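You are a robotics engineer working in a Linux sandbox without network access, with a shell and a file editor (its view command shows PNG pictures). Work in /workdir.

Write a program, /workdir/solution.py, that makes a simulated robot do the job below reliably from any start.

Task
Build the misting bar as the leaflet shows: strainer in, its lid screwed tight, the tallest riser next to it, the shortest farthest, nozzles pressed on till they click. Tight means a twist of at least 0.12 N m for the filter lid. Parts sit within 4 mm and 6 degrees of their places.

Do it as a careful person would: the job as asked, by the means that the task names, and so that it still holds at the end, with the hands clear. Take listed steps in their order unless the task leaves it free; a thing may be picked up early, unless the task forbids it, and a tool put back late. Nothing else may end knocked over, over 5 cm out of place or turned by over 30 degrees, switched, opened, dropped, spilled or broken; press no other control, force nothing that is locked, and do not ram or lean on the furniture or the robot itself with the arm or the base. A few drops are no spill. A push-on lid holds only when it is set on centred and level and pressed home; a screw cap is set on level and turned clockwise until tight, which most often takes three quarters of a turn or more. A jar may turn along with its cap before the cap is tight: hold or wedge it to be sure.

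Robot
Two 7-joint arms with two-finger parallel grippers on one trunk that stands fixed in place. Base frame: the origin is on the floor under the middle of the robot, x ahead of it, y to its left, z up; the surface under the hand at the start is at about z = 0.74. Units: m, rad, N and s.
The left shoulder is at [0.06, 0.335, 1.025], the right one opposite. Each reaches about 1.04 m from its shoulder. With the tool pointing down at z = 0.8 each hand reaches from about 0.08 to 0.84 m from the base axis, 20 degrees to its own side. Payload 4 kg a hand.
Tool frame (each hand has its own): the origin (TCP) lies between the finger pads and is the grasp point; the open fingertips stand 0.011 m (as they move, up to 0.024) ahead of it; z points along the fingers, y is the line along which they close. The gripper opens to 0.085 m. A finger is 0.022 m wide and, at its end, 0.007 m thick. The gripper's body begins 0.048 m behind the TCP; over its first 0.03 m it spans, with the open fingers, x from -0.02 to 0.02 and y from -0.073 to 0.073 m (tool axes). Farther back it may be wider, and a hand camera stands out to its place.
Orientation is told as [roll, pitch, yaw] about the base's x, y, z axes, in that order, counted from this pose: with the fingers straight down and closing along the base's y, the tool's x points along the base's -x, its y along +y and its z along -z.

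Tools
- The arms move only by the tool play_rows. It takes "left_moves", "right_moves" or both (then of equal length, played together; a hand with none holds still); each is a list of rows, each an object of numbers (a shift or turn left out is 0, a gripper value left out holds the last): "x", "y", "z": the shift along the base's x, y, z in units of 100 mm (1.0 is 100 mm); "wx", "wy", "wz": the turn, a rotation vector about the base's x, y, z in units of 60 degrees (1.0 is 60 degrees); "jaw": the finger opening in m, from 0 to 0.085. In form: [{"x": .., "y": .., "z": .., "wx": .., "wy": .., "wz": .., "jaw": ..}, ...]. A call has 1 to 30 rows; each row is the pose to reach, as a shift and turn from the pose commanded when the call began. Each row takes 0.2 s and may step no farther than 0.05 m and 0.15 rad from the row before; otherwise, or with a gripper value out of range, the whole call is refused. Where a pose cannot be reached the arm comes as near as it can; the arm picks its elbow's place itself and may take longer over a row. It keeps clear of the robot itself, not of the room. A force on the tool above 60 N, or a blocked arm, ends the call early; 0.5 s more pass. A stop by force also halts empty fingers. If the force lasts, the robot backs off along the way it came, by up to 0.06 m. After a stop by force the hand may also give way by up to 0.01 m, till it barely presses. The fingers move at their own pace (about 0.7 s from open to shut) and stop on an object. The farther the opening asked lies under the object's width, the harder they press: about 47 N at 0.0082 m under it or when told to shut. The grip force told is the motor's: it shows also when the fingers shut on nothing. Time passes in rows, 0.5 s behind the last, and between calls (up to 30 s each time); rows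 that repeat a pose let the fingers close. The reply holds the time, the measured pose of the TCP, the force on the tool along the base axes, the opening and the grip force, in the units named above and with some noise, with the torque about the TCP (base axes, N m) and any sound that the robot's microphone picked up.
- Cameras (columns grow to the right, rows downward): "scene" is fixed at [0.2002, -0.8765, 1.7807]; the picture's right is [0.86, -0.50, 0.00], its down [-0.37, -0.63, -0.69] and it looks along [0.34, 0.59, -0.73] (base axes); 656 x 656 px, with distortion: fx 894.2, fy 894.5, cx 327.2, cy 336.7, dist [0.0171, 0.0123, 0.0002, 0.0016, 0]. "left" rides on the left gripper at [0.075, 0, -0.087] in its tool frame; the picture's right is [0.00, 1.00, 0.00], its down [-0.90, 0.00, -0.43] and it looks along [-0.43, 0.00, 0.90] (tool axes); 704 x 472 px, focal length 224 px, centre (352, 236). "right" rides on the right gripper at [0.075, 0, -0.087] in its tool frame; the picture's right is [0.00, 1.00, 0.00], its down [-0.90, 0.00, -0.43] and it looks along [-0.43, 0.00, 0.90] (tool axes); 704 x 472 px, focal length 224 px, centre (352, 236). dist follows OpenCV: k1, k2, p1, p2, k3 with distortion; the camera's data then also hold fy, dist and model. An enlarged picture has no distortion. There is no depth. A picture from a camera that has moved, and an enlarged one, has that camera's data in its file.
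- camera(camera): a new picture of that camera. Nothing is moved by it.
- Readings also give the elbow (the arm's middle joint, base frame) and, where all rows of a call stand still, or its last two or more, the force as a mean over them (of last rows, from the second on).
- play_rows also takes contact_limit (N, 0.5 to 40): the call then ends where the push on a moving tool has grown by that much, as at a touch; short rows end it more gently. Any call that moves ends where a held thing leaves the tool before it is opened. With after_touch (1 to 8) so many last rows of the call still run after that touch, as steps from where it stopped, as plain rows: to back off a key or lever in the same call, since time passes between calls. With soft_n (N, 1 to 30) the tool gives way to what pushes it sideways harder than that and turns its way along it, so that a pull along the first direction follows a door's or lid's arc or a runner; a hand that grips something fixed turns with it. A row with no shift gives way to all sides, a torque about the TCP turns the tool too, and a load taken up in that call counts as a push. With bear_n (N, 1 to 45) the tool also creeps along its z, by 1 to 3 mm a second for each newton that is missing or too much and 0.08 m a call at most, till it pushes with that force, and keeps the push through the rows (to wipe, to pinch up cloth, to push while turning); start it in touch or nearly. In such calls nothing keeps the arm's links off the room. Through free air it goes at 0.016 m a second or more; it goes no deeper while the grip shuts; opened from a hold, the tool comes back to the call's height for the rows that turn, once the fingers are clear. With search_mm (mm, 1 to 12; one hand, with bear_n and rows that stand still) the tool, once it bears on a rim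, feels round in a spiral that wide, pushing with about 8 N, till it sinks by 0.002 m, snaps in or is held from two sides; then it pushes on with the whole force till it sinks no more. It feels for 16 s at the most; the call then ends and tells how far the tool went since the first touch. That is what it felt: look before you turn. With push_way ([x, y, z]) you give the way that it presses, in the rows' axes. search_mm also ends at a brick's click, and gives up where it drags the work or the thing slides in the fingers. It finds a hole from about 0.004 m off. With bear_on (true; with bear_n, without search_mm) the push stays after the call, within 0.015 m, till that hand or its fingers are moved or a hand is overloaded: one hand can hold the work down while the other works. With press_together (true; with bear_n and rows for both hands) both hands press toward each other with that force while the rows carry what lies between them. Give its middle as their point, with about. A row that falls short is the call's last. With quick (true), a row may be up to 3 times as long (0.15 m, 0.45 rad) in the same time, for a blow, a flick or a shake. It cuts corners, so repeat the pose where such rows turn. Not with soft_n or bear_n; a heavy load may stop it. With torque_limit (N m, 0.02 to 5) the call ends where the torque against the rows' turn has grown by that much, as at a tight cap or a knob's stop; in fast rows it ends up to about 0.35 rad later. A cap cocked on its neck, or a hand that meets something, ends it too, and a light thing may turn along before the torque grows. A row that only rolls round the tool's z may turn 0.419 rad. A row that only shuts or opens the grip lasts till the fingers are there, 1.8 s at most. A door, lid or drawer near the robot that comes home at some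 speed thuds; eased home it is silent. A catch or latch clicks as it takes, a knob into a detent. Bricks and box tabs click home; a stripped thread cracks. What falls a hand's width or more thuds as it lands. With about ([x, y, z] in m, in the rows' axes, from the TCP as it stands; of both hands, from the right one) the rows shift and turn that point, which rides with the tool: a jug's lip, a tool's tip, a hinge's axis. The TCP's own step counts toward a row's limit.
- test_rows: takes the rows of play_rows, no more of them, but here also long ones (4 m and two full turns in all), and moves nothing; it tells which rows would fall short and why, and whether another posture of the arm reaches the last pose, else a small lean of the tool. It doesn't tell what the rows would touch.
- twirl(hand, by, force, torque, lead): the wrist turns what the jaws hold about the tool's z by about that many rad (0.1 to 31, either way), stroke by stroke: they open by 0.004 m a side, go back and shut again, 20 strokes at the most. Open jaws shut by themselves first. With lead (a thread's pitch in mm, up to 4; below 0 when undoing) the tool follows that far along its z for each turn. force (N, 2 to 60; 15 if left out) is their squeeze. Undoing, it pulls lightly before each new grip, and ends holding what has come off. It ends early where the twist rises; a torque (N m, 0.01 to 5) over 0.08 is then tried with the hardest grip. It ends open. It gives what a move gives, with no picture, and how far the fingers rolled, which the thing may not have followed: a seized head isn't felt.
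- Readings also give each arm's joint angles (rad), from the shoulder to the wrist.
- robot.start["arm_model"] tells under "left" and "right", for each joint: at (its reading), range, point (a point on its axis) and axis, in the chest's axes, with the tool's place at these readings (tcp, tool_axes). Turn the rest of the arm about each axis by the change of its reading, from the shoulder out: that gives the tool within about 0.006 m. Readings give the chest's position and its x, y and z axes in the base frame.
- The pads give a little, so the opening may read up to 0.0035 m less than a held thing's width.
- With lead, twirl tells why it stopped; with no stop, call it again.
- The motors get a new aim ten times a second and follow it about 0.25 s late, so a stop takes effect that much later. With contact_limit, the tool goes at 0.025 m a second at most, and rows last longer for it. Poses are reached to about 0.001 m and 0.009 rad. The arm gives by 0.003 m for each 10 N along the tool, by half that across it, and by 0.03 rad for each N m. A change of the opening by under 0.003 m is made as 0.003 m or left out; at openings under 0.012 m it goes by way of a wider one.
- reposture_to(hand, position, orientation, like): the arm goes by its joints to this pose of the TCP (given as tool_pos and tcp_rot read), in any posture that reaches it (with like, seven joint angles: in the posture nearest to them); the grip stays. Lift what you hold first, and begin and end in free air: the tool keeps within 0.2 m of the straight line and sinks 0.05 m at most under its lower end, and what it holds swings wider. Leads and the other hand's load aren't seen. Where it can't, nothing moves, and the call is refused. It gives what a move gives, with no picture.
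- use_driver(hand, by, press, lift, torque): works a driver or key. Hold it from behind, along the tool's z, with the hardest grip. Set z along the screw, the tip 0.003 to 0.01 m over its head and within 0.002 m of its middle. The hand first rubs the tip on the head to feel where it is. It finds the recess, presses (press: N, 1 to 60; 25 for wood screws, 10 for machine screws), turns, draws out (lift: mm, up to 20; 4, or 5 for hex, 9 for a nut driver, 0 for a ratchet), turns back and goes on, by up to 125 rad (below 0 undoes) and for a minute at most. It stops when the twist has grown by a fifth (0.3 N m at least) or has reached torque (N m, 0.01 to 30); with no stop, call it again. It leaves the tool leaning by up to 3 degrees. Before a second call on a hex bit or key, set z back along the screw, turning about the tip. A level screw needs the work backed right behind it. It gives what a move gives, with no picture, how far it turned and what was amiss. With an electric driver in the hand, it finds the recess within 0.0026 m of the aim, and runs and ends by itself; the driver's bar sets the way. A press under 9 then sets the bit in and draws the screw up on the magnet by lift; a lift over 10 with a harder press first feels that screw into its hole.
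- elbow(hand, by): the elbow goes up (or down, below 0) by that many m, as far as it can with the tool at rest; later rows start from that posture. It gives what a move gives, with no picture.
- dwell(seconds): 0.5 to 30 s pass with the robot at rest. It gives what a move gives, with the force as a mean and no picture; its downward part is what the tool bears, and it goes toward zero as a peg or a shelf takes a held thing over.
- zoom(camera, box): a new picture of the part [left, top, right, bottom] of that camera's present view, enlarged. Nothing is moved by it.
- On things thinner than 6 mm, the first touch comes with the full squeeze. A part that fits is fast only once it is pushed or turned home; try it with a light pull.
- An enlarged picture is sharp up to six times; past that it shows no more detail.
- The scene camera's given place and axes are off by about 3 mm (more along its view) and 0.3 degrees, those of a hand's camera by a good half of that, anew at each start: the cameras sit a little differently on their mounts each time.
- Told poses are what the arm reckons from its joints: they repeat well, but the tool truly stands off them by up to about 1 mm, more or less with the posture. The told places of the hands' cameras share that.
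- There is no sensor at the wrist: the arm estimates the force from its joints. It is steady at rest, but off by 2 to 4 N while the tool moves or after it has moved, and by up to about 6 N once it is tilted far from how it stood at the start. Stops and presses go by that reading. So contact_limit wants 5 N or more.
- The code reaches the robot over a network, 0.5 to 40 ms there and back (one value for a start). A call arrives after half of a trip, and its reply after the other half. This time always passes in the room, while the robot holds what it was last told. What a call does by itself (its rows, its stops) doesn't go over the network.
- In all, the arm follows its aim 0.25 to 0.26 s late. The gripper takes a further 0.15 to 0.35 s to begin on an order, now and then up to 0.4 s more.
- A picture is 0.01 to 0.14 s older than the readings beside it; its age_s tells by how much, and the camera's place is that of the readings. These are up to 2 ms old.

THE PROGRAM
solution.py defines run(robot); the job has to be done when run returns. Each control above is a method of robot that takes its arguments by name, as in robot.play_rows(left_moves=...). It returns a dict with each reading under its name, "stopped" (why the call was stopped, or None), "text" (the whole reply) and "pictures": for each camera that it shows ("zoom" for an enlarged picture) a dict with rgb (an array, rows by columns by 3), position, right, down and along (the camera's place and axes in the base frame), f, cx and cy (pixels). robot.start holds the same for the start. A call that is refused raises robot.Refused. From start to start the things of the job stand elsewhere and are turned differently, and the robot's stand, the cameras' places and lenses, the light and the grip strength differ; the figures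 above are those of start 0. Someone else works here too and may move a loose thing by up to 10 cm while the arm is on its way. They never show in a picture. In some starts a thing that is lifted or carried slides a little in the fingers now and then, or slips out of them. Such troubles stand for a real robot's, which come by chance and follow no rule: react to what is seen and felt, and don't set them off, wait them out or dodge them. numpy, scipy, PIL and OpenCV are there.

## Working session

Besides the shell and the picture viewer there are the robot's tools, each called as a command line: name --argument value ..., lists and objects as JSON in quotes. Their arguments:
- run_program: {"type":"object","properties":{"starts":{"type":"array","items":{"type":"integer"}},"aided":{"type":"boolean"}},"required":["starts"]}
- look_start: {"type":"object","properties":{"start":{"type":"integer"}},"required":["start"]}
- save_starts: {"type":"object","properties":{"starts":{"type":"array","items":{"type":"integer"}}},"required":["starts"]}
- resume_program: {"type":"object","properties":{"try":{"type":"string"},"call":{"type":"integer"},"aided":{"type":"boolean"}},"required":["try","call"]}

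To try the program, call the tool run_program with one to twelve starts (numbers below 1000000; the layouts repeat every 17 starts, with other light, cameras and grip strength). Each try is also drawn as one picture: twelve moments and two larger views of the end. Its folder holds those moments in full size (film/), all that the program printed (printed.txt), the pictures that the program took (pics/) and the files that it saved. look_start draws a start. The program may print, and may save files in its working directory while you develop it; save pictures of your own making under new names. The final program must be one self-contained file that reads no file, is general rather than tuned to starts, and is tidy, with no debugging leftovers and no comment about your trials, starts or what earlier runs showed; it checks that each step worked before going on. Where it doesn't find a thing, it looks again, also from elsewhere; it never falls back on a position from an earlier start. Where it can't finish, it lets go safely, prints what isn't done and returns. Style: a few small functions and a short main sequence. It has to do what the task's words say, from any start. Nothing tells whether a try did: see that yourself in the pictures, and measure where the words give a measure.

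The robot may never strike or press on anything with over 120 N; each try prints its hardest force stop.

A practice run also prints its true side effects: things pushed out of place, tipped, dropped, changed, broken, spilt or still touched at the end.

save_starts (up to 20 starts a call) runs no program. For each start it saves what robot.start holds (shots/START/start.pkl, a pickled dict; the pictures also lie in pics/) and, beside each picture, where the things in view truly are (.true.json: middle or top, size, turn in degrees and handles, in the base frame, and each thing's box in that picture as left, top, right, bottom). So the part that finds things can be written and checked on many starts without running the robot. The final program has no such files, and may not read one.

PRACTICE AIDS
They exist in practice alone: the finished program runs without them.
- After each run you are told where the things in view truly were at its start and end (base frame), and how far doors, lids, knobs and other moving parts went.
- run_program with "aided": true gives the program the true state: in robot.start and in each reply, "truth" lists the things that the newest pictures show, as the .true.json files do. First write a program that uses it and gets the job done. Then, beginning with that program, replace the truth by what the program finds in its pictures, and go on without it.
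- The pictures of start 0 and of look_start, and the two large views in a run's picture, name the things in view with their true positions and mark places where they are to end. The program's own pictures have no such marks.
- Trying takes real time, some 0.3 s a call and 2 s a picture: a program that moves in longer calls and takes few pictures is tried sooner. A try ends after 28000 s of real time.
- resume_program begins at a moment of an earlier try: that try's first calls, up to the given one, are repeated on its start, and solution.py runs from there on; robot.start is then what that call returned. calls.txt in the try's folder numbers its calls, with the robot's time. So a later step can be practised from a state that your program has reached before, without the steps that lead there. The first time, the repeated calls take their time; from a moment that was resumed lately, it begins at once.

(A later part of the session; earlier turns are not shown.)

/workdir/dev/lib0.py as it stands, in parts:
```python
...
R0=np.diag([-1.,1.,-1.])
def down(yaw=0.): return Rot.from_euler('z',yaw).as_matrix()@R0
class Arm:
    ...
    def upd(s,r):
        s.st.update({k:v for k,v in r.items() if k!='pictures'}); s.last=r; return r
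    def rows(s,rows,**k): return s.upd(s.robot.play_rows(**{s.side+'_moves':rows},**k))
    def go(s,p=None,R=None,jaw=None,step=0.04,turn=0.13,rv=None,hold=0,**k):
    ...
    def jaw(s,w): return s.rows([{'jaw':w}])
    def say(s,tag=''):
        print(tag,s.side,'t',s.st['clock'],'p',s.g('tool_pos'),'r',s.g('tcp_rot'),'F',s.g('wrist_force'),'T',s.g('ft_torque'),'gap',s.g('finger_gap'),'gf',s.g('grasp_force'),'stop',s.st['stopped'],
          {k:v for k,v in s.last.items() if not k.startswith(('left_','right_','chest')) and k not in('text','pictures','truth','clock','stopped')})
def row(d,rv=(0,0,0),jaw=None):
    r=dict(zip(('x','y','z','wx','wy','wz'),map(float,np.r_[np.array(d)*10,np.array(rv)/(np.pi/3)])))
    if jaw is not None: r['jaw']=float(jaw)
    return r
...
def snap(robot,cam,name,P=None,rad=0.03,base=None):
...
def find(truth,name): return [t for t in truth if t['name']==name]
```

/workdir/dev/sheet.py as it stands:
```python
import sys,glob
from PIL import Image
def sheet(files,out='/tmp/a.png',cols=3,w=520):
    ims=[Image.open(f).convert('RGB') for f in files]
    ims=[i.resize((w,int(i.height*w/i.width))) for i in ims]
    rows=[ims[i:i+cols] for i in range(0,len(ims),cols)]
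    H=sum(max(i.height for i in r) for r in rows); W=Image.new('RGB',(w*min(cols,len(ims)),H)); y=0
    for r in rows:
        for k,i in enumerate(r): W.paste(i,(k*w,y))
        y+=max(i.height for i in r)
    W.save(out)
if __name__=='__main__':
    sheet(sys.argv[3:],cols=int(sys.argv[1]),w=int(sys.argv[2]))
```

```bash
cd /workdir/runs/005_start13; grep -v '^right_\|^chest\|^left_' printed.txt | sed 's/"left joints allow[^]]*\]//' | cut -c1-600 | head -32; python3 ../../dev/sheet.py 3 500 s_hand.png s_over.png s_done.png l_hand.png l_on.png l_done.png
```

```text
{'stopped': None, 'text': 'left hand would fall short: row 1 (row 1: joint 6, 7 at its end (1 is at the shoulder); short by 0.028 m and 0.297 rad; another posture of the arm reaches the last pose)', 'left hand would fall short': 'row 1 (row 1: joint 6, 7 at its end (1 is at the shoulder); short by 0.028 m and 0.297 rad; another posture of the arm reaches the last pose)', 'truth': [{'name': 'strainer', 'centre': [0.664, 0.252, 0.778], 'size': [0.029, 0.029, 0.052], 'yaw': -169.0, 'tilt': 0, 'foot_top_z': [0.752, 0.804]}, {'name': 'tall riser', 'centre': [0.68, -0.217, 0.827], 'size': [0.015, 0.
{'stopped': None, 'text': 'every row is in reach', 'every row is in reach': '', 'truth': [{'name': 'strainer', 'centre': [0.664, 0.252, 0.778], 'size': [0.029, 0.029, 0.052], 'yaw': -169.0, 'tilt': 0, 'foot_top_z': [0.752, 0.804]}, {'name': 'tall riser', 'centre': [0.68, -0.217, 0.827], 'size': [0.015, 0.015, 0.142], 'yaw': -90.0, 'tilt': 0, 'foot_top_z': [0.756, 0.898]}, {'name': 'medium riser', 'centre': [0.74, -0.217, 0.812], 'size': [0.015, 0.015, 0.112], 'yaw': -90.0, 'tilt': 0, 'foot_top_z': [0.756, 0.868]}, {'name': 'short riser', 'centre': [0.62, -0.217, 0.797], 'size': [0.015, 0.015, 
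{'stopped': None, 'text': 'left hand would fall short: row 1 (row 1: joint 4, 6 at its end (1 is at the shoulder); short by 0.255 m and 0.0 rad; no clear posture reaches the last pose from here)', 'left hand would fall short': 'row 1 (row 1: joint 4, 6 at its end (1 is at the shoulder); short by 0.255 m and 0.0 rad; no clear posture reaches the last pose from here)', 'truth': [{'name': 'strainer', 'centre': [0.664, 0.252, 0.778], 'size': [0.029, 0.029, 0.052], 'yaw': -169.0, 'tilt': 0, 'foot_top_z': [0.752, 0.804]}, {'name': 'tall riser', 'centre': [0.68, -0.217, 0.827], 'size': [0.015, 0.015,
pre left t 3.4 p [0.6628, 0.2529, 0.8164] r [0.0, 0.0, 0.0] F [0.6, -0.8, -1.5] T [-0.01, 0.24, 0.0] gap 0.0504 gf 0.0 stop None {}
grip left t 4.6 p [0.6622, 0.2515, 0.8165] r [0.0, 0.0, 0.0] F [0.3, -1.0, -2.0] T [-0.02, 0.21, 0.1] gap 0.0284 gf 16.9 stop None {}
   TRUE [([0.664, 0.252, 0.778], -169.0, 1, [0.752, 0.804])]
lift left t 5.8 p [0.6643, 0.2526, 0.9104] r [0.0, 0.002, 0.0] F [0.1, 0.7, -0.7] T [-0.26, -0.03, 0.17] gap 0.0284 gf 16.7 stop None {}
   TRUE [([0.666, 0.253, 0.872], -169.0, 1, [0.846, 0.898])]
over left t 8.2 p [0.6797, 0.093, 0.8958] r [-0.005, -0.002, 0.002] F [0.4, 0.8, 0.6] T [-0.27, 0.26, 0.16] gap 0.0284 gf 16.8 stop None {}
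   TRUE [([0.681, 0.093, 0.858], -169.0, 1, [0.832, 0.884])]
in left t 11.3 p [0.6793, 0.0939, 0.8533] r [-0.005, 0.0, 0.002] F [0.6, -0.6, 1.2] T [0.06, 0.22, 0.29] gap 0.0284 gf 16.8 stop stopped in row 10 (left hand): the force on the tool changed by as much as was asked; the commanded pose now lies on the row's line, as far along as the tool got {, 'stopped in row 10 (left hand)': "the force on the tool changed by as much as was asked; the commanded pose now lies on the row's line, as far along as the tool got"}
   TRUE [([0.681, 0.094, 0.815], -169.0, 1, [0.789, 0.841])]
search left t 18.6 p [0.6759, 0.0937, 0.8529] r [-0.007, -0.023, 0.009] F [0.3, -0.4, -2.3] T [0.17, 0.05, 0.07] gap 0.0284 gf 16.9 stop stopped in row 5 (left hand): it sank and bears again, or is held from two sides; the commanded pose is now the measured one {, 'the left tool went since the first touch': [-0.0035, -0.0001, -0.0003], 'stopped in row 5 (left hand)': 'it sank and bears again, or is held from two sides; the commanded pose is now the measured one'}
ht_elbow: [0.0851, -0.3629, 1.4439]
left joints allow a turn about the tool's z of: [0.524, -6.283]
the left tool went since the first touch: [-0.0035, -0.0001, -0.0003]
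stopped in row 5 (left hand): it sank and bears again, or is held from two sides; the commanded pose is now the measured one
   TRUE [([0.678, 0.093, 0.815], -168.0, 1, [0.789, 0.841])]
rel left t 20.7 p [0.6763, 0.0938, 0.903] r [-0.007, -0.023, 0.007] F [-0.5, 0.0, -2.6] T [-0.14, 0.07, 0.01] gap 0.05 gf 0.0 stop None {}
   TRUE [([0.678, 0.094, 0.815], -168.0, 0, [0.789, 0.841])]
pre left t 26.2 p [0.7829, 0.2866, 0.7832] r [0.002, -0.002, 0.003] F [-0.4, -1.1, 0.5] T [0.05, 0.0, 0.27] gap 0.0749 gf 0.0 stop None {}
grip left t 27.6 p [0.7834, 0.2867, 0.7838] r [0.002, -0.003, 0.003] F [0.0, -0.7, 0.8] T [0.02, -0.01, 0.28] gap 0.0508 gf 43.6 stop None {}
   TRUE [([0.783, 0.287, 0.769], -124.0, 0, [0.752, 0.786])]
lift left t 29.5 p [0.7438, 0.2364, 0.8908] r [0.003, -0.002, 0.003] F [-1.6, 0.4, -1.8] T [-0.16, -0.17, 0.26] gap 0.0508 gf 44.3 stop None {}
   TRUE [([0.744, 0.236, 0.876], -124.0, 0, [0.859, 0.893])]
over left t 32.9 p [0.6805, 0.0933, 0.8779] r [-0.002, 0.005, 1.0] F [-1.5, -0.2, -2.1] T [-0.24, -0.13, 0.17] gap 0.0508 gf 44.4 stop None {}
   TRUE [([0.681, 0.092, 0.863], -67.0, 1, [0.845, 0.88])]
on left t 34.8 p [0.6803, 0.0929, 0.859] r [0.0, 0.005, 1.0] F [-0.1, -0.1, 0.3] T [-0.02, 0.08, 0.25] gap 0.0508 gf 44.0 stop stopped in row 6 (left hand): the force on the tool changed by as much as was asked; the commanded pose now lies on the row's line, as far along as the tool got {, 'stopped in row 6 (left hand)': "the force on the tool changed by as much as was asked; the commanded pose now lies on the row's line, as far along as the tool got"}
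   TRUE [([0.68, 0.092, 0.844], -67.0, 0, [0.827, 0.861])]
bear left t 36.7 p [0.6804, 0.0928, 0.8589] r [0.0, 0.0, 1.002] F [-2.0, 0.4, 7.7] T [0.17, 0.19, 0.28] gap 0.0508 gf 43.9 stop None {}
   TRUE [([0.68, 0.092, 0.844], -66.0, 0, [0.827, 0.861])]
twirl left t 64.1 p [0.677, 0.0928, 0.8615] r [-0.016, -0.004, 0.017] F [-0.9, -0.6, -1.6] T [-0.06, 0.06, 0.05] gap 0.0756 gf 0.0 stop None {'fingers rolled': 3.002, 'strokes': 4}
```

View /tmp/a.png

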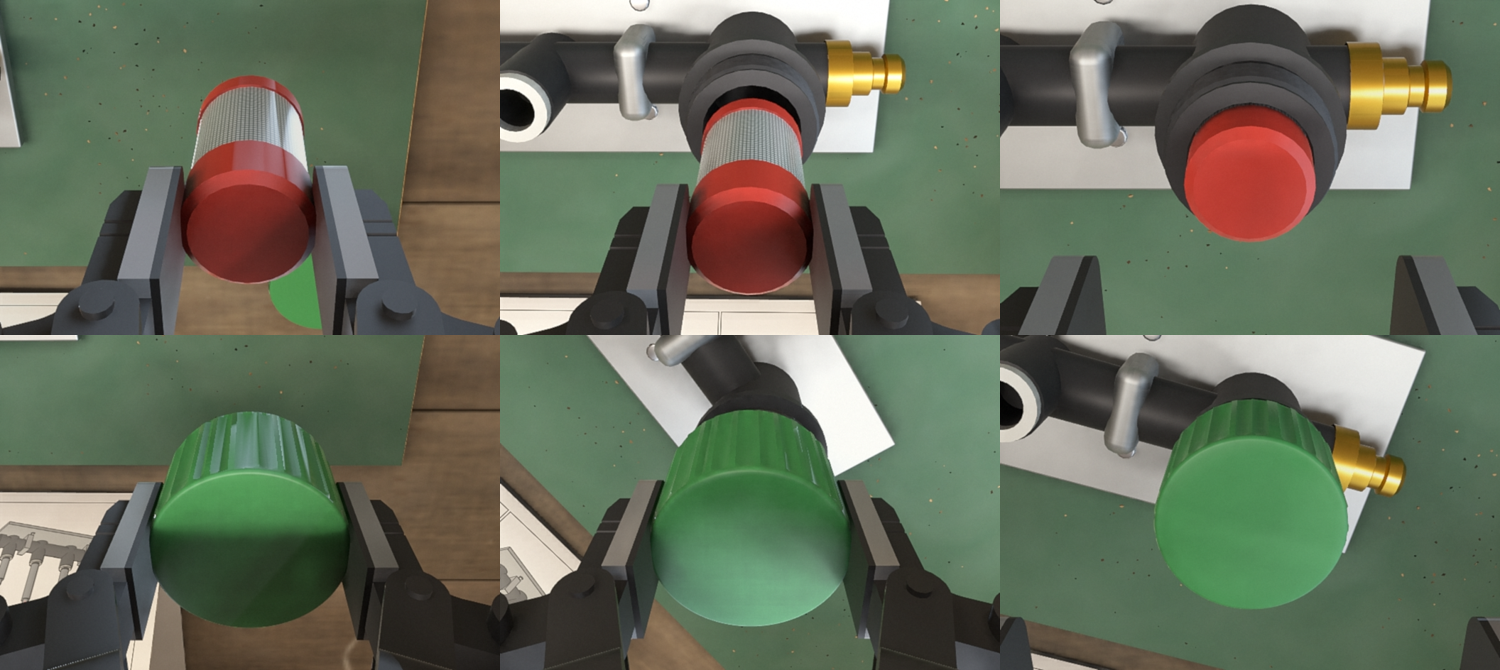

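```bash
cd /workdir
grep -n twirl runs/005_start13/calls.txt; cat > dev/e4.py <<'EOF'
def truth(robot,cam='left'):
    r=robot.camera(camera=cam); return r['truth']
def show(robot,name,cam='left'):
    print('   TRUE',name,[(t['centre'],t['yaw'],t['tilt'],t['foot_top_z']) for t in find(truth(robot,cam),name)])
def run(robot):
    st=dict(robot.start); L=Arm(robot,'left',st); Rr=Arm(robot,'right',st)
    for tq in (0.2,0.2,0.2,0.3):
        r=L.upd(robot.twirl(hand='left',by=3.0,force=25,torque=tq,lead=3)); L.say('twirl'); show(robot,'filter lid'); show(robot,'mist manifold')
    L.jaw(0.08); L.go(L.p+[0,0,0.06]); snap(robot,'left','l_done',[.677,.093,.83],0.05)
EOF
sed -i "s/not k.startswith(('left_','right_','chest'))/not k.startswith(('left_','right_','chest','stopped in')) and 'joints allow' not in k/" dev/lib0.py
cat dev/lib0.py dev/e4.py > solution.py
```

```text
45:45 64.1 s twirl
48:48 90.9 s twirl
51:51 117.9 s twirl
```

resume_program --try "005_start13" --call 51 --aided true

```text
start 13: the program ran to its end; ended at 227 s after 16 calls; force stops 0; side effects: none; picture: runs/006_start13/film.png
truly, at the start (base frame, m): strainer middle [0.664, 0.252, 0.778], turned -169.0 degrees; tall riser middle [0.68, -0.217, 0.827], turned -90.0 degrees; medium riser middle [0.74, -0.217, 0.812], turned -90.0 degrees; short riser middle [0.62, -0.217, 0.797], turned -90.0 degrees; filter lid middle [0.783, 0.287, 0.769], turned -124.0 degrees; mist nozzle middle [0.663, -0.314, 0.762], turned -73.0 degrees; mist nozzle middle [0.714, -0.277, 0.762], turned -105.0 degrees; mist nozzle middle [0.788, -0.368, 0.75], turned -70.0 degrees; mist manifold middle [0.68, 0.0, 0.789], turned -90.0 degrees
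truly, at the end (base frame, m): tall riser middle [0.68, -0.217, 0.827], turned -90.0 degrees; medium riser middle [0.74, -0.217, 0.812], turned -90.0 degrees; short riser middle [0.62, -0.217, 0.797], turned -90.0 degrees; filter lid middle [0.676, 0.092, 0.829], turned -132.0 degrees; mist nozzle middle [0.661, -0.314, 0.762], turned -164.0 degrees; mist nozzle middle [0.712, -0.276, 0.762], turned 164.0 degrees; mist nozzle middle [0.788, -0.368, 0.75], turned -70.0 degrees; mist manifold middle [0.678, -0.001, 0.789], turned -89.0 degrees; green potting board middle [0.67, -0.002, 0.76], turned -90.0 degrees; misting bar leaflet middle [0.918, -0.025, 0.873], turned -90.0 degrees
twirl left t 144.4 p [0.6756, 0.0927, 0.8586] r [-0.009, 0.004, 0.433] F [-1.0, -0.5, 1.5] T [-0.16, -0.02, 0.17] gap 0.0745 gf 0.0 stop None {'fingers rolled': 3.002, 'strokes': 3}
   TRUE filter lid [([0.676, 0.092, 0.833], -43.0, 0, [0.816, 0.85])]
   TRUE mist manifold [([0.678, -0.001, 0.789], -89.0, 0, [0.752, 0.827])]
twirl left t 171.3 p [0.6751, 0.0921, 0.8583] r [-0.005, 0.007, 0.578] F [0.3, -1.1, -0.9] T [0.06, 0.18, 0.29] gap 0.0745 gf 0.1 stop None {'fingers rolled': 3.002, 'strokes': 3}
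   TRUE filter lid [([0.676, 0.092, 0.831], 145.0, 0, [0.814, 0.848])]
   TRUE mist manifold [([0.678, -0.001, 0.789], -89.0, 0, [0.752, 0.827])]
twirl left t 198.4 p [0.6751, 0.0921, 0.8574] r [0.009, 0.011, 0.71] F [0.5, 1.1, -0.2] T [-0.17, 0.18, 0.19] gap 0.0745 gf 0.0 stop None {'fingers rolled': 3.002, 'strokes': 3}
   TRUE filter lid [([0.676, 0.092, 0.83], -27.0, 0, [0.813, 0.847])]
   TRUE mist manifold [([0.678, -0.001, 0.789], -89.0, 0, [0.752, 0.827])]
twirl left t 224.4 p [0.676, 0.0925, 0.857] r [0.017, -0.003, 1.899] F [-0.9, -1.5, -0.2] T [0.1, -0.02, 0.22] gap 0.0749 gf 0.0 stop the twist at the wrist rose to the torque asked for {'fingers rolled': 1.484, 'strokes': 3}
   TRUE filter lid [([0.676, 0.092, 0.829], -132.0, 0, [0.812, 0.846])]
   TRUE mist manifold [([0.678, -0.001, 0.789], -89.0, 0, [0.752, 0.827])]
```

```bash
cd /workdir
cat >> dev/lib0.py <<'EOF'
def truth(robot,cam='left'):
    r=robot.camera(camera=cam); return r['truth']
def show(robot,name,cam='left'):
    T=truth(robot,cam)
    for n in name.split(','): print('   TRUE',n,[(t['centre'],t['yaw'],t['tilt'],t['foot_top_z']) for t in find(T,n)])
    return T
class Kin:
    def __init__(s,st,side,model):
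        m=model[side]; C=np.array(st['chest axes']).T; o=np.array(st['chest position'])
        s.at=np.array(m['at']); s.lim=np.array(m['range']); s.pt=np.array(m['point'])@C.T+o; s.ax=np.array(m['axis'])@C.T
        s.ax/=np.linalg.norm(s.ax,axis=1)[:,None]
        s.tcp=C@m['tcp']+o; s.R=C@np.array(m['tool_axes']).T
    def fk(s,q):
        R=np.eye(3); t=np.zeros(3); P=[];A=[]
        for pt,ax,M in zip(s.pt,s.ax,Rot.from_rotvec(s.ax*(np.array(q)-s.at)[:,None]).as_matrix()):
            P.append(R@pt+t); A.append(R@ax); t=t+R@(pt-M@pt); R=R@M
        return R@s.tcp+t,R@s.R,np.array(P),np.array(A)
    def ik(s,p,R,q,n=100):
        q=np.array(q,float)
        for _ in range(n):
            p1,R1,P,A=s.fk(q); e=np.r_[p-p1,.3*Rot.from_matrix(R@R1.T).as_rotvec()]
            if np.linalg.norm(e)<2e-4: return q
            J=np.r_[np.cross(A,p1-P).T,.3*A.T]
            d=J.T@np.linalg.solve(J@J.T+1e-4*np.eye(6),e); q=np.clip(q+d/max(1,abs(d).max()/.3),s.lim[:,0]+.03,s.lim[:,1]-.03)
def rpy(R): return Rot.from_matrix(R@R0).as_euler('xyz').tolist()
EOF
cat > dev/k1.py <<'EOF'
import sys; sys.path.insert(0,'/workdir/dev')
from lib0 import *
np.set_printoptions(precision=2,suppress=True)
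for s in (0,10,13,3):
    st=pickle.load(open(f'/workdir/shots/{s}/start.pkl','rb')); print(s,st['left_joint angles'],st['right_joint angles'])
K=Kin(st,'right',st['arm_model'])
print(K.fk([-0.339, 0.511, -0.941, 1.45, 0.414, 1.388, 2.527])[:2])
for az in (0,.3,.6):
  for tilt in (90,70):
    R=Rot.from_euler('yz',[-np.radians(tilt),az]).as_matrix()@down(np.pi)
    for y in (-0.17,0.11):
        q=K.ik(np.array([.668,y,.9]),R,[-.3,.6,-.3,1.6,0,-.7,-.5]); print(az,tilt,y,q, K.fk(q)[2][3] if q is not None else '')
EOF
python3 dev/k1.py; tail -3 runs/006_start13/calls.txt
```

```text
0 [0.059, 0.358, -0.611, 1.459, 0.206, 1.389, 2.464] [-0.339, 0.511, -0.941, 1.45, 0.414, 1.388, 2.527]
10 [-0.077, 0.227, -0.585, 1.475, 0.126, 1.475, 2.634] [-0.417, 0.553, -1.11, 1.408, 0.49, 1.477, 2.466]
13 [0.133, 0.272, -0.429, 1.363, 0.112, 1.531, 2.59] [-0.792, 0.099, -0.042, 1.696, 0.003, 1.346, -2.393]
3 [-0.223, 0.555, -0.887, 1.403, 0.428, 1.382, 2.473] [-0.677, 0.415, 0.117, 1.426, -0.049, 1.302, -2.346]
(array([ 0.5 , -0.22,  1.03]), array([[-1., -0.,  0.],
       [-0.,  1.,  0.],
       [-0.,  0., -1.]]))
0 90 -0.17 [ 0.33  1.13 -0.2   2.15 -0.42 -1.76  0.11] [ 0.42 -0.21  1.21]
0 90 0.11 [ 0.82  1.21 -0.25  1.48 -0.89 -1.47  0.5 ] [ 0.33 -0.04  1.17]
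0 70 -0.17 [ 0.35  0.82 -0.16  2.17 -0.52 -1.13  0.19] [ 0.35 -0.23  1.31]
0 70 0.11 [ 0.83  1.   -0.2   1.5  -1.2  -1.04  0.72] [ 0.3  -0.07  1.25]
0.3 90 -0.17 [ 0.09  1.13 -0.15  2.21  0.14 -1.74  0.16] [ 0.44 -0.3   1.2 ]
0.3 90 0.11 [ 0.66  1.17 -0.27  1.72 -0.46 -1.44  0.34] [ 0.37 -0.1   1.19]
0.3 70 -0.17 [ 0.09  0.81 -0.17  2.22  0.05 -1.1   0.13] [ 0.36 -0.31  1.31]
0.3 70 0.11 [ 0.68  0.93 -0.22  1.72 -0.71 -0.9   0.48] [ 0.33 -0.12  1.28]
0.6 90 -0.17 [-0.13  1.11 -0.11  2.11  0.68 -1.56  0.13] [ 0.43 -0.39  1.21]
0.6 90 0.11 [ 0.47  1.15 -0.26  1.82  0.03 -1.37  0.23] [ 0.4  -0.16  1.2 ]
0.6 70 -0.17 [-0.15  0.83 -0.19  2.12  0.64 -0.98 -0.  ] [ 0.36 -0.38  1.31]
0.6 70 0.11 [ 0.48  0.91 -0.24  1.81 -0.13 -0.8   0.26] [ 0.36 -0.18  1.28]
65 226.8 s play_rows
66 226.8 s camera
67 226.8 s zoom
```

```bash
cd /workdir; cat > dev/e5.py <<'EOF'
MODEL=pickle.load(open('/workdir/shots/13/start.pkl','rb'))['arm_model'] if 0 else None
def run(robot):
    st=dict(robot.start); print([k for k in st if 'left' not in k and 'right' not in k])
    L=Arm(robot,'left',st); Rr=Arm(robot,'right',st)
    t0=time.time()
    L.go([0.6,0.25,0.98]); L.go([0.45,0.42,1.0]); print('real',time.time()-t0)
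    Rr.go([0.6,-0.3,1.0],rv=np.array([0,0,1.57])); Y=down(np.pi/2)
    T=truth(robot,'right'); 
    m=np.array([0.678,-0.001,0]); ang=np.radians(0.9)
    for name,dy in (('tall riser',0.0135),('medium riser',-0.0515),('short riser',-0.1165)):
        t=find(T,name)[0]; s=np.array(t['centre']); top=t['foot_top_z'][1]; Ln=t['size'][2]
        Rr.go([s[0],s[1],0.95],Y,jaw=0.035); Rr.go([s[0],s[1],top+0.03],Y); Rr.go([s[0],s[1],top-0.012],Y); Rr.say('pre')
        Rr.jaw(0.0); Rr.say('grip'); show(robot,name,'right')
        z=0.8125+Ln-0.012
        Rr.go([s[0],s[1],top+0.03],Y);Rr.go([s[0],s[1],z+0.03],Y); Rr.say('lift'); snap(robot,'right',name[0]+'_hand',Rr.p-[0,0,Ln-0.03],0.04)
        port=m+[-np.sin(ang)*dy,dy,z]
        Rr.go(port+[0,0,0.02],Y); Rr.go(port+[0,0,0.004],Y); Rr.say('over'); show(robot,name,'right'); snap(robot,'right',name[0]+'_over',[port[0],port[1],0.815],0.03)
        Rr.go(Rr.p-[0,0,0.04],step=0.005,contact_limit=6); Rr.say('in'); show(robot,name+',mist manifold','right')
        for f in (10,20,35,45):
            Rr.rows([{}]*6,bear_n=f); Rr.say(f'bear{f}'); show(robot,name+',mist manifold','right')
        Rr.jaw(0.035); Rr.go(Rr.p+[0,0,0.06]); show(robot,name+',mist manifold','right'); 
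        Rr.go([0.68,-0.2,0.98])
    print('real',time.time()-t0)
EOF
cat dev/lib0.py dev/e5.py > solution.py
```

```text
(no output)
```

resume_program --try "006_start13" --call 65 --aided true

```text
start 13: the program ran to its end; ended at 309 s after 88 calls; force stops 0; side effects: none; picture: runs/007_start13/film.png
truly, at the start (base frame, m): strainer middle [0.664, 0.252, 0.778], turned -169.0 degrees; tall riser middle [0.68, -0.217, 0.827], turned -90.0 degrees; medium riser middle [0.74, -0.217, 0.812], turned -90.0 degrees; short riser middle [0.62, -0.217, 0.797], turned -90.0 degrees; filter lid middle [0.783, 0.287, 0.769], turned -124.0 degrees; mist nozzle middle [0.663, -0.314, 0.762], turned -73.0 degrees; mist nozzle middle [0.714, -0.277, 0.762], turned -105.0 degrees; mist nozzle middle [0.788, -0.368, 0.75], turned -70.0 degrees; mist manifold middle [0.68, 0.0, 0.789], turned -90.0 degrees
truly, at the end (base frame, m): tall riser middle [0.811, -0.093, 0.748], turned -1.0 degrees; medium riser middle [0.679, -0.053, 0.845], turned -89.0 degrees; short riser middle [0.681, -0.118, 0.83], turned -90.0 degrees; filter lid middle [0.677, 0.093, 0.829], turned -132.0 degrees; mist nozzle middle [0.659, -0.314, 0.763], turned -174.0 degrees; mist nozzle middle [0.71, -0.275, 0.763], turned 155.0 degrees; mist nozzle middle [0.788, -0.368, 0.75], turned -70.0 degrees; mist manifold middle [0.678, -0.001, 0.789], turned -89.0 degrees; green potting board middle [0.67, -0.002, 0.76], turned -90.0 degrees; misting bar leaflet middle [0.918, -0.025, 0.873], turned -90.0 degrees
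 288.6 p [0.6203, -0.2167, 0.8255] r [0.0, 0.002, 1.574] F [1.0, -0.6, -0.1] T [0.12, 0.03, 0.11] gap 0.0353 gf 0.1 stop None {}
grip right t 289.9 p [0.6201, -0.2168, 0.8254] r [-0.004, -0.006, 1.574] F [0.4, -0.8, -0.2] T [0.17, -0.09, 0.09] gap 0.0148 gf 44.8 stop None {}
   TRUE short riser [([0.62, -0.217, 0.797], -90.0, 0, [0.756, 0.838])]
lift right t 291.8 p [0.6201, -0.2173, 0.913] r [0.001, 0.002, 1.565] F [-0.8, -0.4, -0.7] T [0.12, -0.24, -0.05] gap 0.0148 gf 44.7 stop None {}
over right t 294.4 p [0.6789, -0.1181, 0.8872] r [-0.002, 0.0, 1.566] F [0.5, -1.1, 0.9] T [-0.03, -0.04, 0.06] gap 0.0148 gf 44.9 stop None {}
   TRUE short riser [([0.679, -0.118, 0.859], -90.0, 0, [0.818, 0.9])]
in right t 297.1 p [0.6791, -0.1176, 0.8585] r [0.0, 0.0, 1.566] F [1.1, 0.8, 0.7] T [-0.1, 0.18, 0.12] gap 0.0148 gf 45.2 stop stopped in row 9 (right hand): the force on the tool changed by as much as was asked; the commanded pose now lies on the row's line, as far along as the tool got {}
   TRUE short riser [([0.68, -0.118, 0.83], -90.0, 0, [0.789, 0.871])]
   TRUE mist manifold [([0.678, -0.001, 0.789], -89.0, 0, [0.752, 0.827])]
bear10 right t 298.9 p [0.6792, -0.1177, 0.8585] r [-0.002, -0.002, 1.566] F [-0.9, 0.1, 9.8] T [-0.09, 0.33, 0.12] gap 0.0148 gf 44.6 stop None {}
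   TRUE short riser [([0.68, -0.118, 0.83], -90.0, 0, [0.789, 0.871])]
   TRUE mist manifold [([0.678, -0.001, 0.789], -89.0, 0, [0.752, 0.827])]
bear20 right t 300.7 p [0.6796, -0.1177, 0.8584] r [-0.003, -0.002, 1.566] F [-4.8, -0.8, 19.9] T [-0.2, 0.41, 0.13] gap 0.0148 gf 44.4 stop None {}
   TRUE short riser [([0.68, -0.118, 0.83], -90.0, 0, [0.789, 0.871])]
   TRUE mist manifold [([0.678, -0.001, 0.789], -89.0, 0, [0.752, 0.827])]
bear35 right t 302.5 p [0.6803, -0.1169, 0.8563] r [-0.009, -0.007, 1.566] F [-9.3, -2.5, 34.4] T [-0.14, 0.43, 0.03] gap 0.0148 gf 44.6 stop None {}
   TRUE short riser [([0.681, -0.117, 0.83], -90.0, 0, [0.789, 0.871])]
   TRUE mist manifold [([0.678, -0.001, 0.789], -89.0, 0, [0.752, 0.827])]
bear45 right t 304.3 p [0.6805, -0.1158, 0.8371] r [-0.007, -0.005, 1.565] F [-9.9, -2.3, 33.3] T [0.03, 0.39, 0.04] gap 0.0148 gf 45.0 stop None {}
   TRUE short riser [([0.681, -0.117, 0.83], -90.0, 0, [0.789, 0.871])]
   TRUE mist manifold [([0.678, -0.001, 0.789], -89.0, 0, [0.752, 0.827])]
   TRUE short riser [([0.681, -0.118, 0.83], -90.0, 0, [0.789, 0.871])]
   TRUE mist manifold [([0.678, -0.001, 0.789], -89.0, 0, [0.752, 0.827])]
real 79.48845219612122
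```

```bash
cd /workdir/runs/007_start13; grep -v "TRUE mist" printed.txt | cut -c1-260 | head -40; python3 ../../dev/sheet.py 3 500 t_hand.png t_over.png m_hand.png m_over.png s_hand.png s_over.png
```

```text
['stopped', 'text', 'clock', 'chest position', 'chest axes', 'truth', 'pictures', 'arm_model']
real 1.9293632507324219
pre right t 237.7 p [0.6801, -0.2171, 0.8865] r [0.0, -0.005, 1.571] F [0.5, -0.1, 0.1] T [-0.01, 0.13, -0.04] gap 0.0356 gf 0.1 stop None {}
grip right t 238.8 p [0.6801, -0.217, 0.8864] r [0.0, -0.005, 1.571] F [0.8, 0.5, -0.2] T [-0.08, 0.14, -0.05] gap 0.0148 gf 44.8 stop None {}
   TRUE tall riser [([0.68, -0.217, 0.827], -90.0, 0, [0.756, 0.898])]
lift right t 240.7 p [0.6804, -0.2168, 0.9726] r [0.002, 0.002, 1.57] F [0.0, -1.2, -1.4] T [-0.04, -0.04, 0.02] gap 0.0148 gf 45.3 stop None {}
over right t 244.5 p [0.6758, -0.0032, 0.9563] r [-0.009, -0.006, 1.567] F [1.3, -1.1, -0.7] T [0.19, 0.1, 0.09] gap 0.0148 gf 44.7 stop None {'right hand out of reach, approached as far as the arm can': 'row 1 (row 1: joint 4 at its end (1 is at the shoulder)
   TRUE tall riser [([0.677, -0.003, 0.897], -90.0, 0, [0.826, 0.968])]
in right t 246.6 p [0.6755, -0.0032, 0.9423] r [-0.01, -0.006, 1.567] F [1.4, -0.3, -0.7] T [-0.02, 0.2, 0.05] gap 0.0148 gf 44.2 stop stopped in row 6 (right hand): the force on the tool changed by as much as was asked; the commanded pose now lies on the row'
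   TRUE tall riser [([0.676, -0.003, 0.883], -90.0, 0, [0.812, 0.954])]
bear10 right t 248.4 p [0.6751, -0.0033, 0.9423] r [-0.015, -0.007, 1.565] F [0.1, -1.8, 10.6] T [-0.1, 0.3, 0.07] gap 0.0148 gf 44.5 stop None {}
   TRUE tall riser [([0.676, -0.003, 0.883], -90.0, 1, [0.812, 0.954])]
bear20 right t 250.2 p [0.6758, -0.0032, 0.9423] r [-0.017, -0.012, 1.573] F [-1.5, -2.6, 19.8] T [-0.09, 0.29, 0.04] gap 0.0148 gf 44.9 stop None {}
   TRUE tall riser [([0.677, -0.003, 0.883], -90.0, 1, [0.812, 0.954])]
bear35 right t 252.0 p [0.6759, -0.0016, 0.9393] r [-0.023, -0.026, 1.572] F [-2.2, -2.4, 30.8] T [0.13, 0.49, 0.03] gap 0.0151 gf 44.8 stop None {}
   TRUE tall riser [([0.677, -0.001, 0.883], -90.0, 1, [0.812, 0.954])]
bear45 right t 253.8 p [0.677, -0.0013, 0.921] r [-0.021, -0.025, 1.572] F [-2.4, -4.1, 36.7] T [0.33, 0.67, 0.11] gap 0.0148 gf 45.4 stop None {}
   TRUE tall riser [([0.678, -0.002, 0.883], -80.0, 1, [0.812, 0.954])]
   TRUE tall riser [([0.811, -0.093, 0.748], -1.0, 90, [0.738, 0.757])]
pre right t 263.4 p [0.7397, -0.2175, 0.8561] r [0.001, -0.004, 1.567] F [-0.2, 0.0, 0.2] T [0.02, -0.08, 0.04] gap 0.0353 gf 0.1 stop None {}
grip right t 264.7 p [0.7397, -0.2175, 0.8562] r [0.001, -0.004, 1.567] F [-0.1, -0.2, 0.0] T [0.03, -0.1, 0.05] gap 0.0148 gf 44.8 stop None {}
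   TRUE medium riser [([0.74, -0.217, 0.812], -90.0, 0, [0.756, 0.868])]
lift right t 266.9 p [0.7395, -0.2165, 0.9418] r [-0.002, 0.002, 1.567] F [0.5, -1.9, -0.6] T [0.23, -0.01, -0.04] gap 0.0148 gf 44.3 stop None {}
over right t 269.5 p [0.679, -0.0524, 0.9175] r [-0.002, 0.002, 1.566] F [-0.1, -2.0, 0.0] T [0.14, -0.2, 0.0] gap 0.0148 gf 45.2 stop None {}
   TRUE medium riser [([0.679, -0.052, 0.873], -90.0, 0, [0.817, 0.929])]
in right t 272.2 p [0.6785, -0.0525, 0.8893] r [-0.002, 0.002, 1.567] F [1.2, -0.1, 0.0] T [0.06, 0.19, 0.07] gap 0.0148 gf 44.6 stop stopped in row 9 (right hand): the force on the tool changed by as much as was asked; the commanded pose now lies on the row's
   TRUE medium riser [([0.679, -0.052, 0.845], -90.0, 1, [0.789, 0.901])]
bear10 right t 274.0 p [0.6786, -0.0524, 0.8893] r [-0.002, 0.002, 1.566] F [-1.3, -1.2, 9.9] T [-0.03, 0.37, 0.07] gap 0.0148 gf 44.6 stop None {}
   TRUE medium riser [([0.679, -0.052, 0.845], -90.0, 1, [0.789, 0.901])]
bear20 right t 275.8 p [0.6788, -0.0524, 0.8892] r [-0.004, 0.0, 1.566] F [-3.5, -2.7, 19.2] T [-0.05, 0.57, 0.08] gap 0.0148 gf 45.2 stop None {}
   TRUE medium riser [([0.679, -0.052, 0.845], -90.0, 1, [0.789, 0.901])]
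bear35 right t 277.6 p [0.6796, -0.0514, 0.8853] r [-0.007, -0.007, 1.566] F [-8.3, -4.1, 31.8] T [0.04, 0.47, 0.0] gap 0.0151 gf 44.5 stop None {}
   TRUE medium riser [([0.679, -0.051, 0.845], -90.0, 1, [0.789, 0.901])]
bear45 right t 279.4 p [0.6793, -0.0494, 0.866] r [-0.005, -0.007, 1.567] F [-10.9, -4.2, 34.8] T [0.22, 0.39, 0.11] gap 0.0148 gf 45.0 stop None {}
   TRUE medium riser [([0.679, -0.051, 0.845], -89.0, 1, [0.789, 0.901])]
   TRUE medium riser [([0.679, -0.053, 0.845], -89.0, 0, [0.789, 0.901])]
pre right t 288.6 p [0.6203, -0.2167, 0.8255] r [0.0, 0.002, 1.574] F [1.0, -0.6, -0.1] T [0.12, 0.03, 0.11] gap 0.0353 gf 0.1 stop None {}
grip right t 289.9 p [0.6201, -0.2168, 0.8254] r [-0.004, -0.006, 1.574] F [0.4, -0.8, -0.2] T [0.17, -0.09, 0.09] gap 0.0148 gf 44.8 stop None {}
   TRUE short riser [([0.62, -0.217, 0.797], -90.0, 0, [0.756, 0.838])]
lift right t 291.8 p [0.6201, -0.2173, 0.913] r [0.001, 0.002, 1.565] F [-0.8, -0.4, -0.7] T [0.12, -0.24, -0.05] gap 0.0148 gf 44.7 stop None {}
```

View /tmp/a.png

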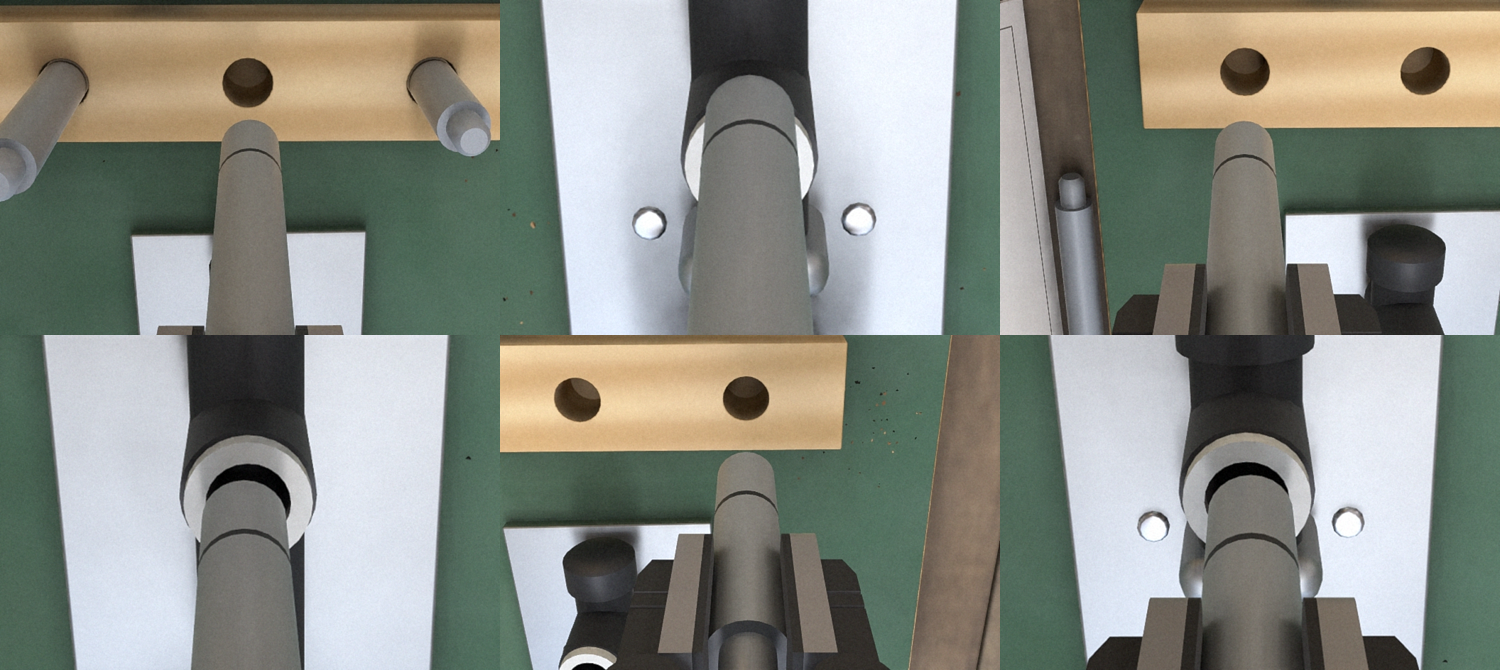

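```bash
cd /workdir
tail -1 runs/007_start13/calls.txt; cat > dev/e6.py <<'EOF'
def run(robot):
    st=dict(robot.start); L=Arm(robot,'left',st); Rr=Arm(robot,'right',st); K=Kin(st,'right',st['arm_model'])
    Y=down(np.pi/2); name='short riser'
    p=np.array([0.6803,-0.1176,0.8585])
    Rr.go(p+[0,0,0.08],Y); Rr.go(p+[0,0,0.02],Y); Rr.go(p,Y); Rr.jaw(0); Rr.say('grip')
    for i in range(4):
        Rr.rows([row([0,0,0.0015])]*3); Rr.say('pull'); show(robot,name+',mist manifold','right')
    # nozzle
    Rr.go(p,Y,contact_limit=10); Rr.jaw(0.035); Rr.go(p+[0,0,0.12],Y)
    a=np.array([.941,.34,0]); c=np.array([0.788,-0.368,0.7505])-a*0.005
    R=np.array([a,np.cross([0,0,-1],a),[0,0,-1]]).T
    R=Rot.from_rotvec(R[:,1]*0.12).as_matrix()@R; print(R)
    g=c-R[:,2]*0.0155
    q=K.ik(g-R[:,2]*0.1,R,[0,1,0,1,0,1,0]); print(q)
    t0=time.time(); Rr.upd(robot.reposture_to(hand='right',position=(g-R[:,2]*0.1+[-0.03,0,0.03]).tolist(),orientation=rpy(R),like=q.tolist())); Rr.say('repost'); print(Rr.g('joint angles'),time.time()-t0)
    Rr.go(g-R[:,2]*0.03,R); Rr.go(g,R,contact_limit=6); Rr.say('at'); Rr.jaw(0); Rr.say('grip'); 
    Rr.go(g+[-0.03,0,0.05],R); Rr.go([0.6,-0.35,0.92]); Rr.say('lift'); T=show(robot,'mist nozzle','right'); snap(robot,'right','n_hand',Rr.p+Rr.R[:,2]*0.012,0.03)
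    H=Rot.from_euler('yz',[-np.pi/2-0.12,0.3]).as_matrix()@down(np.pi)
    top=np.array([0.679,-0.053,0.901]); h=top+[0,0,0.009+0.03]-H[:,2]*0.0155
    q=K.ik(h-H[:,2]*0.08+[0,0,0.03],H,[.4,1.15,-.2,1.9,-.1,-1.5,.2]); print(q)
    Rr.upd(robot.reposture_to(hand='right',position=(h-H[:,2]*0.08+[0,0,0.03]).tolist(),orientation=rpy(H),like=q.tolist())); Rr.say('repost'); print(Rr.g('joint angles'))
    Rr.go(h,H); Rr.go(h,H); Rr.say('over'); T=show(robot,'mist nozzle,medium riser','right'); snap(robot,'right','n_over',Rr.p+Rr.R[:,2]*0.012-[0,0,0.02],0.04); snap(robot,'scene','n_scene'); print(Rr.g('joint angles'))
    n=min(find(T,'mist nozzle'),key=lambda t:-t['centre'][2]); d=top-n['centre']; d[2]=-0.026
    Rr.go(Rr.p+d,H); Rr.say('near'); show(robot,'mist nozzle','right')
    Rr.go(Rr.p-[0,0,0.02],step=0.004,contact_limit=6); Rr.say('touch'); show(robot,'mist nozzle,medium riser','right')
    for f in (8,12,16,20,25,30):
        Rr.rows([{}]*6,bear_n=f,push_way=[0,0,-1]); Rr.say(f'bear{f}'); show(robot,'mist nozzle','right')
    snap(robot,'right','n_on',Rr.p+Rr.R[:,2]*0.012-[0,0,0.01],0.04)
EOF
cat dev/lib0.py dev/e6.py > solution.py
```

```text
153 308.6 s play_rows
```

resume_program --try "007_start13" --call 153 --aided true

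```text
start 13: the program crashed; ended at 336 s after 24 calls; force stops 0; side effects: mist nozzle is still touched; picture: runs/008_start13/film.png
truly, at the start (base frame, m): strainer middle [0.664, 0.252, 0.778], turned -169.0 degrees; tall riser middle [0.68, -0.217, 0.827], turned -90.0 degrees; medium riser middle [0.74, -0.217, 0.812], turned -90.0 degrees; short riser middle [0.62, -0.217, 0.797], turned -90.0 degrees; filter lid middle [0.783, 0.287, 0.769], turned -124.0 degrees; mist nozzle middle [0.663, -0.314, 0.762], turned -73.0 degrees; mist nozzle middle [0.714, -0.277, 0.762], turned -105.0 degrees; mist nozzle middle [0.788, -0.368, 0.75], turned -70.0 degrees; mist manifold middle [0.68, 0.0, 0.789], turned -90.0 degrees
truly, at the end (base frame, m): tall riser middle [0.811, -0.093, 0.748], turned -1.0 degrees; medium riser middle [0.679, -0.053, 0.845], turned -89.0 degrees; short riser middle [0.68, -0.117, 0.83], turned -90.0 degrees; filter lid middle [0.677, 0.093, 0.829], turned -132.0 degrees; mist nozzle middle [0.659, -0.314, 0.763], turned -174.0 degrees; mist nozzle middle [0.71, -0.275, 0.763], turned 155.0 degrees; mist nozzle middle [0.606, -0.347, 0.903], turned -70.0 degrees; green potting board middle [0.67, -0.002, 0.76], turned -90.0 degrees; mist manifold middle [0.678, -0.001, 0.789], turned -89.0 degrees
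6] T [0.08, -0.14, -0.13] gap 0.0148 gf 44.8 stop None {}
   TRUE short riser [([0.68, -0.118, 0.833], -90.0, 0, [0.792, 0.874])]
   TRUE mist manifold [([0.678, -0.001, 0.789], -89.0, 0, [0.752, 0.827])]
pull right t 316.5 p [0.6797, -0.1167, 0.8628] r [-0.002, 0.0, 1.576] F [1.3, -0.8, 0.6] T [0.05, -0.15, -0.1] gap 0.0148 gf 44.9 stop None {}
   TRUE short riser [([0.68, -0.118, 0.834], -90.0, 0, [0.793, 0.875])]
   TRUE mist manifold [([0.678, -0.001, 0.789], -89.0, 0, [0.752, 0.827])]
pull right t 317.7 p [0.6797, -0.1166, 0.8649] r [-0.002, 0.0, 1.574] F [0.8, 0.0, 0.2] T [-0.07, -0.17, -0.06] gap 0.0148 gf 45.0 stop None {}
   TRUE short riser [([0.68, -0.118, 0.836], -90.0, 0, [0.795, 0.878])]
   TRUE mist manifold [([0.678, -0.001, 0.789], -89.0, 0, [0.752, 0.827])]
[[ 9.34225620e-01  3.40000000e-01  1.12648895e-01]
 [ 3.37552296e-01 -9.41000000e-01  4.07020448e-02]
 [ 1.19841305e-01  5.06110322e-18 -9.92800871e-01]]
[-0.11716437  1.07086801 -0.1055774   0.67899235  0.04569221  1.28416184
  0.40769469]
repost right t 328.6 p [0.74, -0.3746, 0.8957] r [-0.005, 0.12, -2.801] F [0.9, -0.7, -0.8] T [0.2, 0.06, 0.15] gap 0.0353 gf 0.0 stop None {}
[-0.187, 0.965, -0.267, 0.834, 0.178, 1.253, 0.339] 3.8785510063171387
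at right t 331.6 p [0.7825, -0.3701, 0.7657] r [0.005, 0.119, -2.789] F [0.3, -0.3, 0.6] T [0.16, -0.04, 0.06] gap 0.0353 gf 0.1 stop None {}
grip right t 332.9 p [0.7821, -0.3703, 0.7664] r [0.0, 0.124, -2.796] F [0.3, -0.7, -0.1] T [0.24, -0.11, -0.06] gap 0.0205 gf 44.3 stop None {}
lift right t 336.3 p [0.5999, -0.3494, 0.9187] r [0.0, 0.122, -2.796] F [0.0, -0.2, 0.0] T [-0.08, -0.13, 0.08] gap 0.0205 gf 45.3 stop None {}
   TRUE mist nozzle [([0.659, -0.314, 0.763], -174.0, 86, [0.748, 0.777]), ([0.71, -0.275, 0.763], 155.0, 86, [0.748, 0.777]), ([0.606, -0.347, 0.903], -70.0, 90, [0.888, 0.917])]
None
Traceback (most recent call last):
  File "solution.py", line 94, in run
    Rr.upd(robot.reposture_to(hand='right',position=(h-H[:,2]*0.08+[0,0,0.03]).tolist(),orientation=rpy(H),like=q.tolist())); Rr.say('repost'); print(Rr.g('joint angles'))
                                                                                                                ^^^^^^^^
AttributeError: 'NoneType' object has no attribute 'tolist'
```

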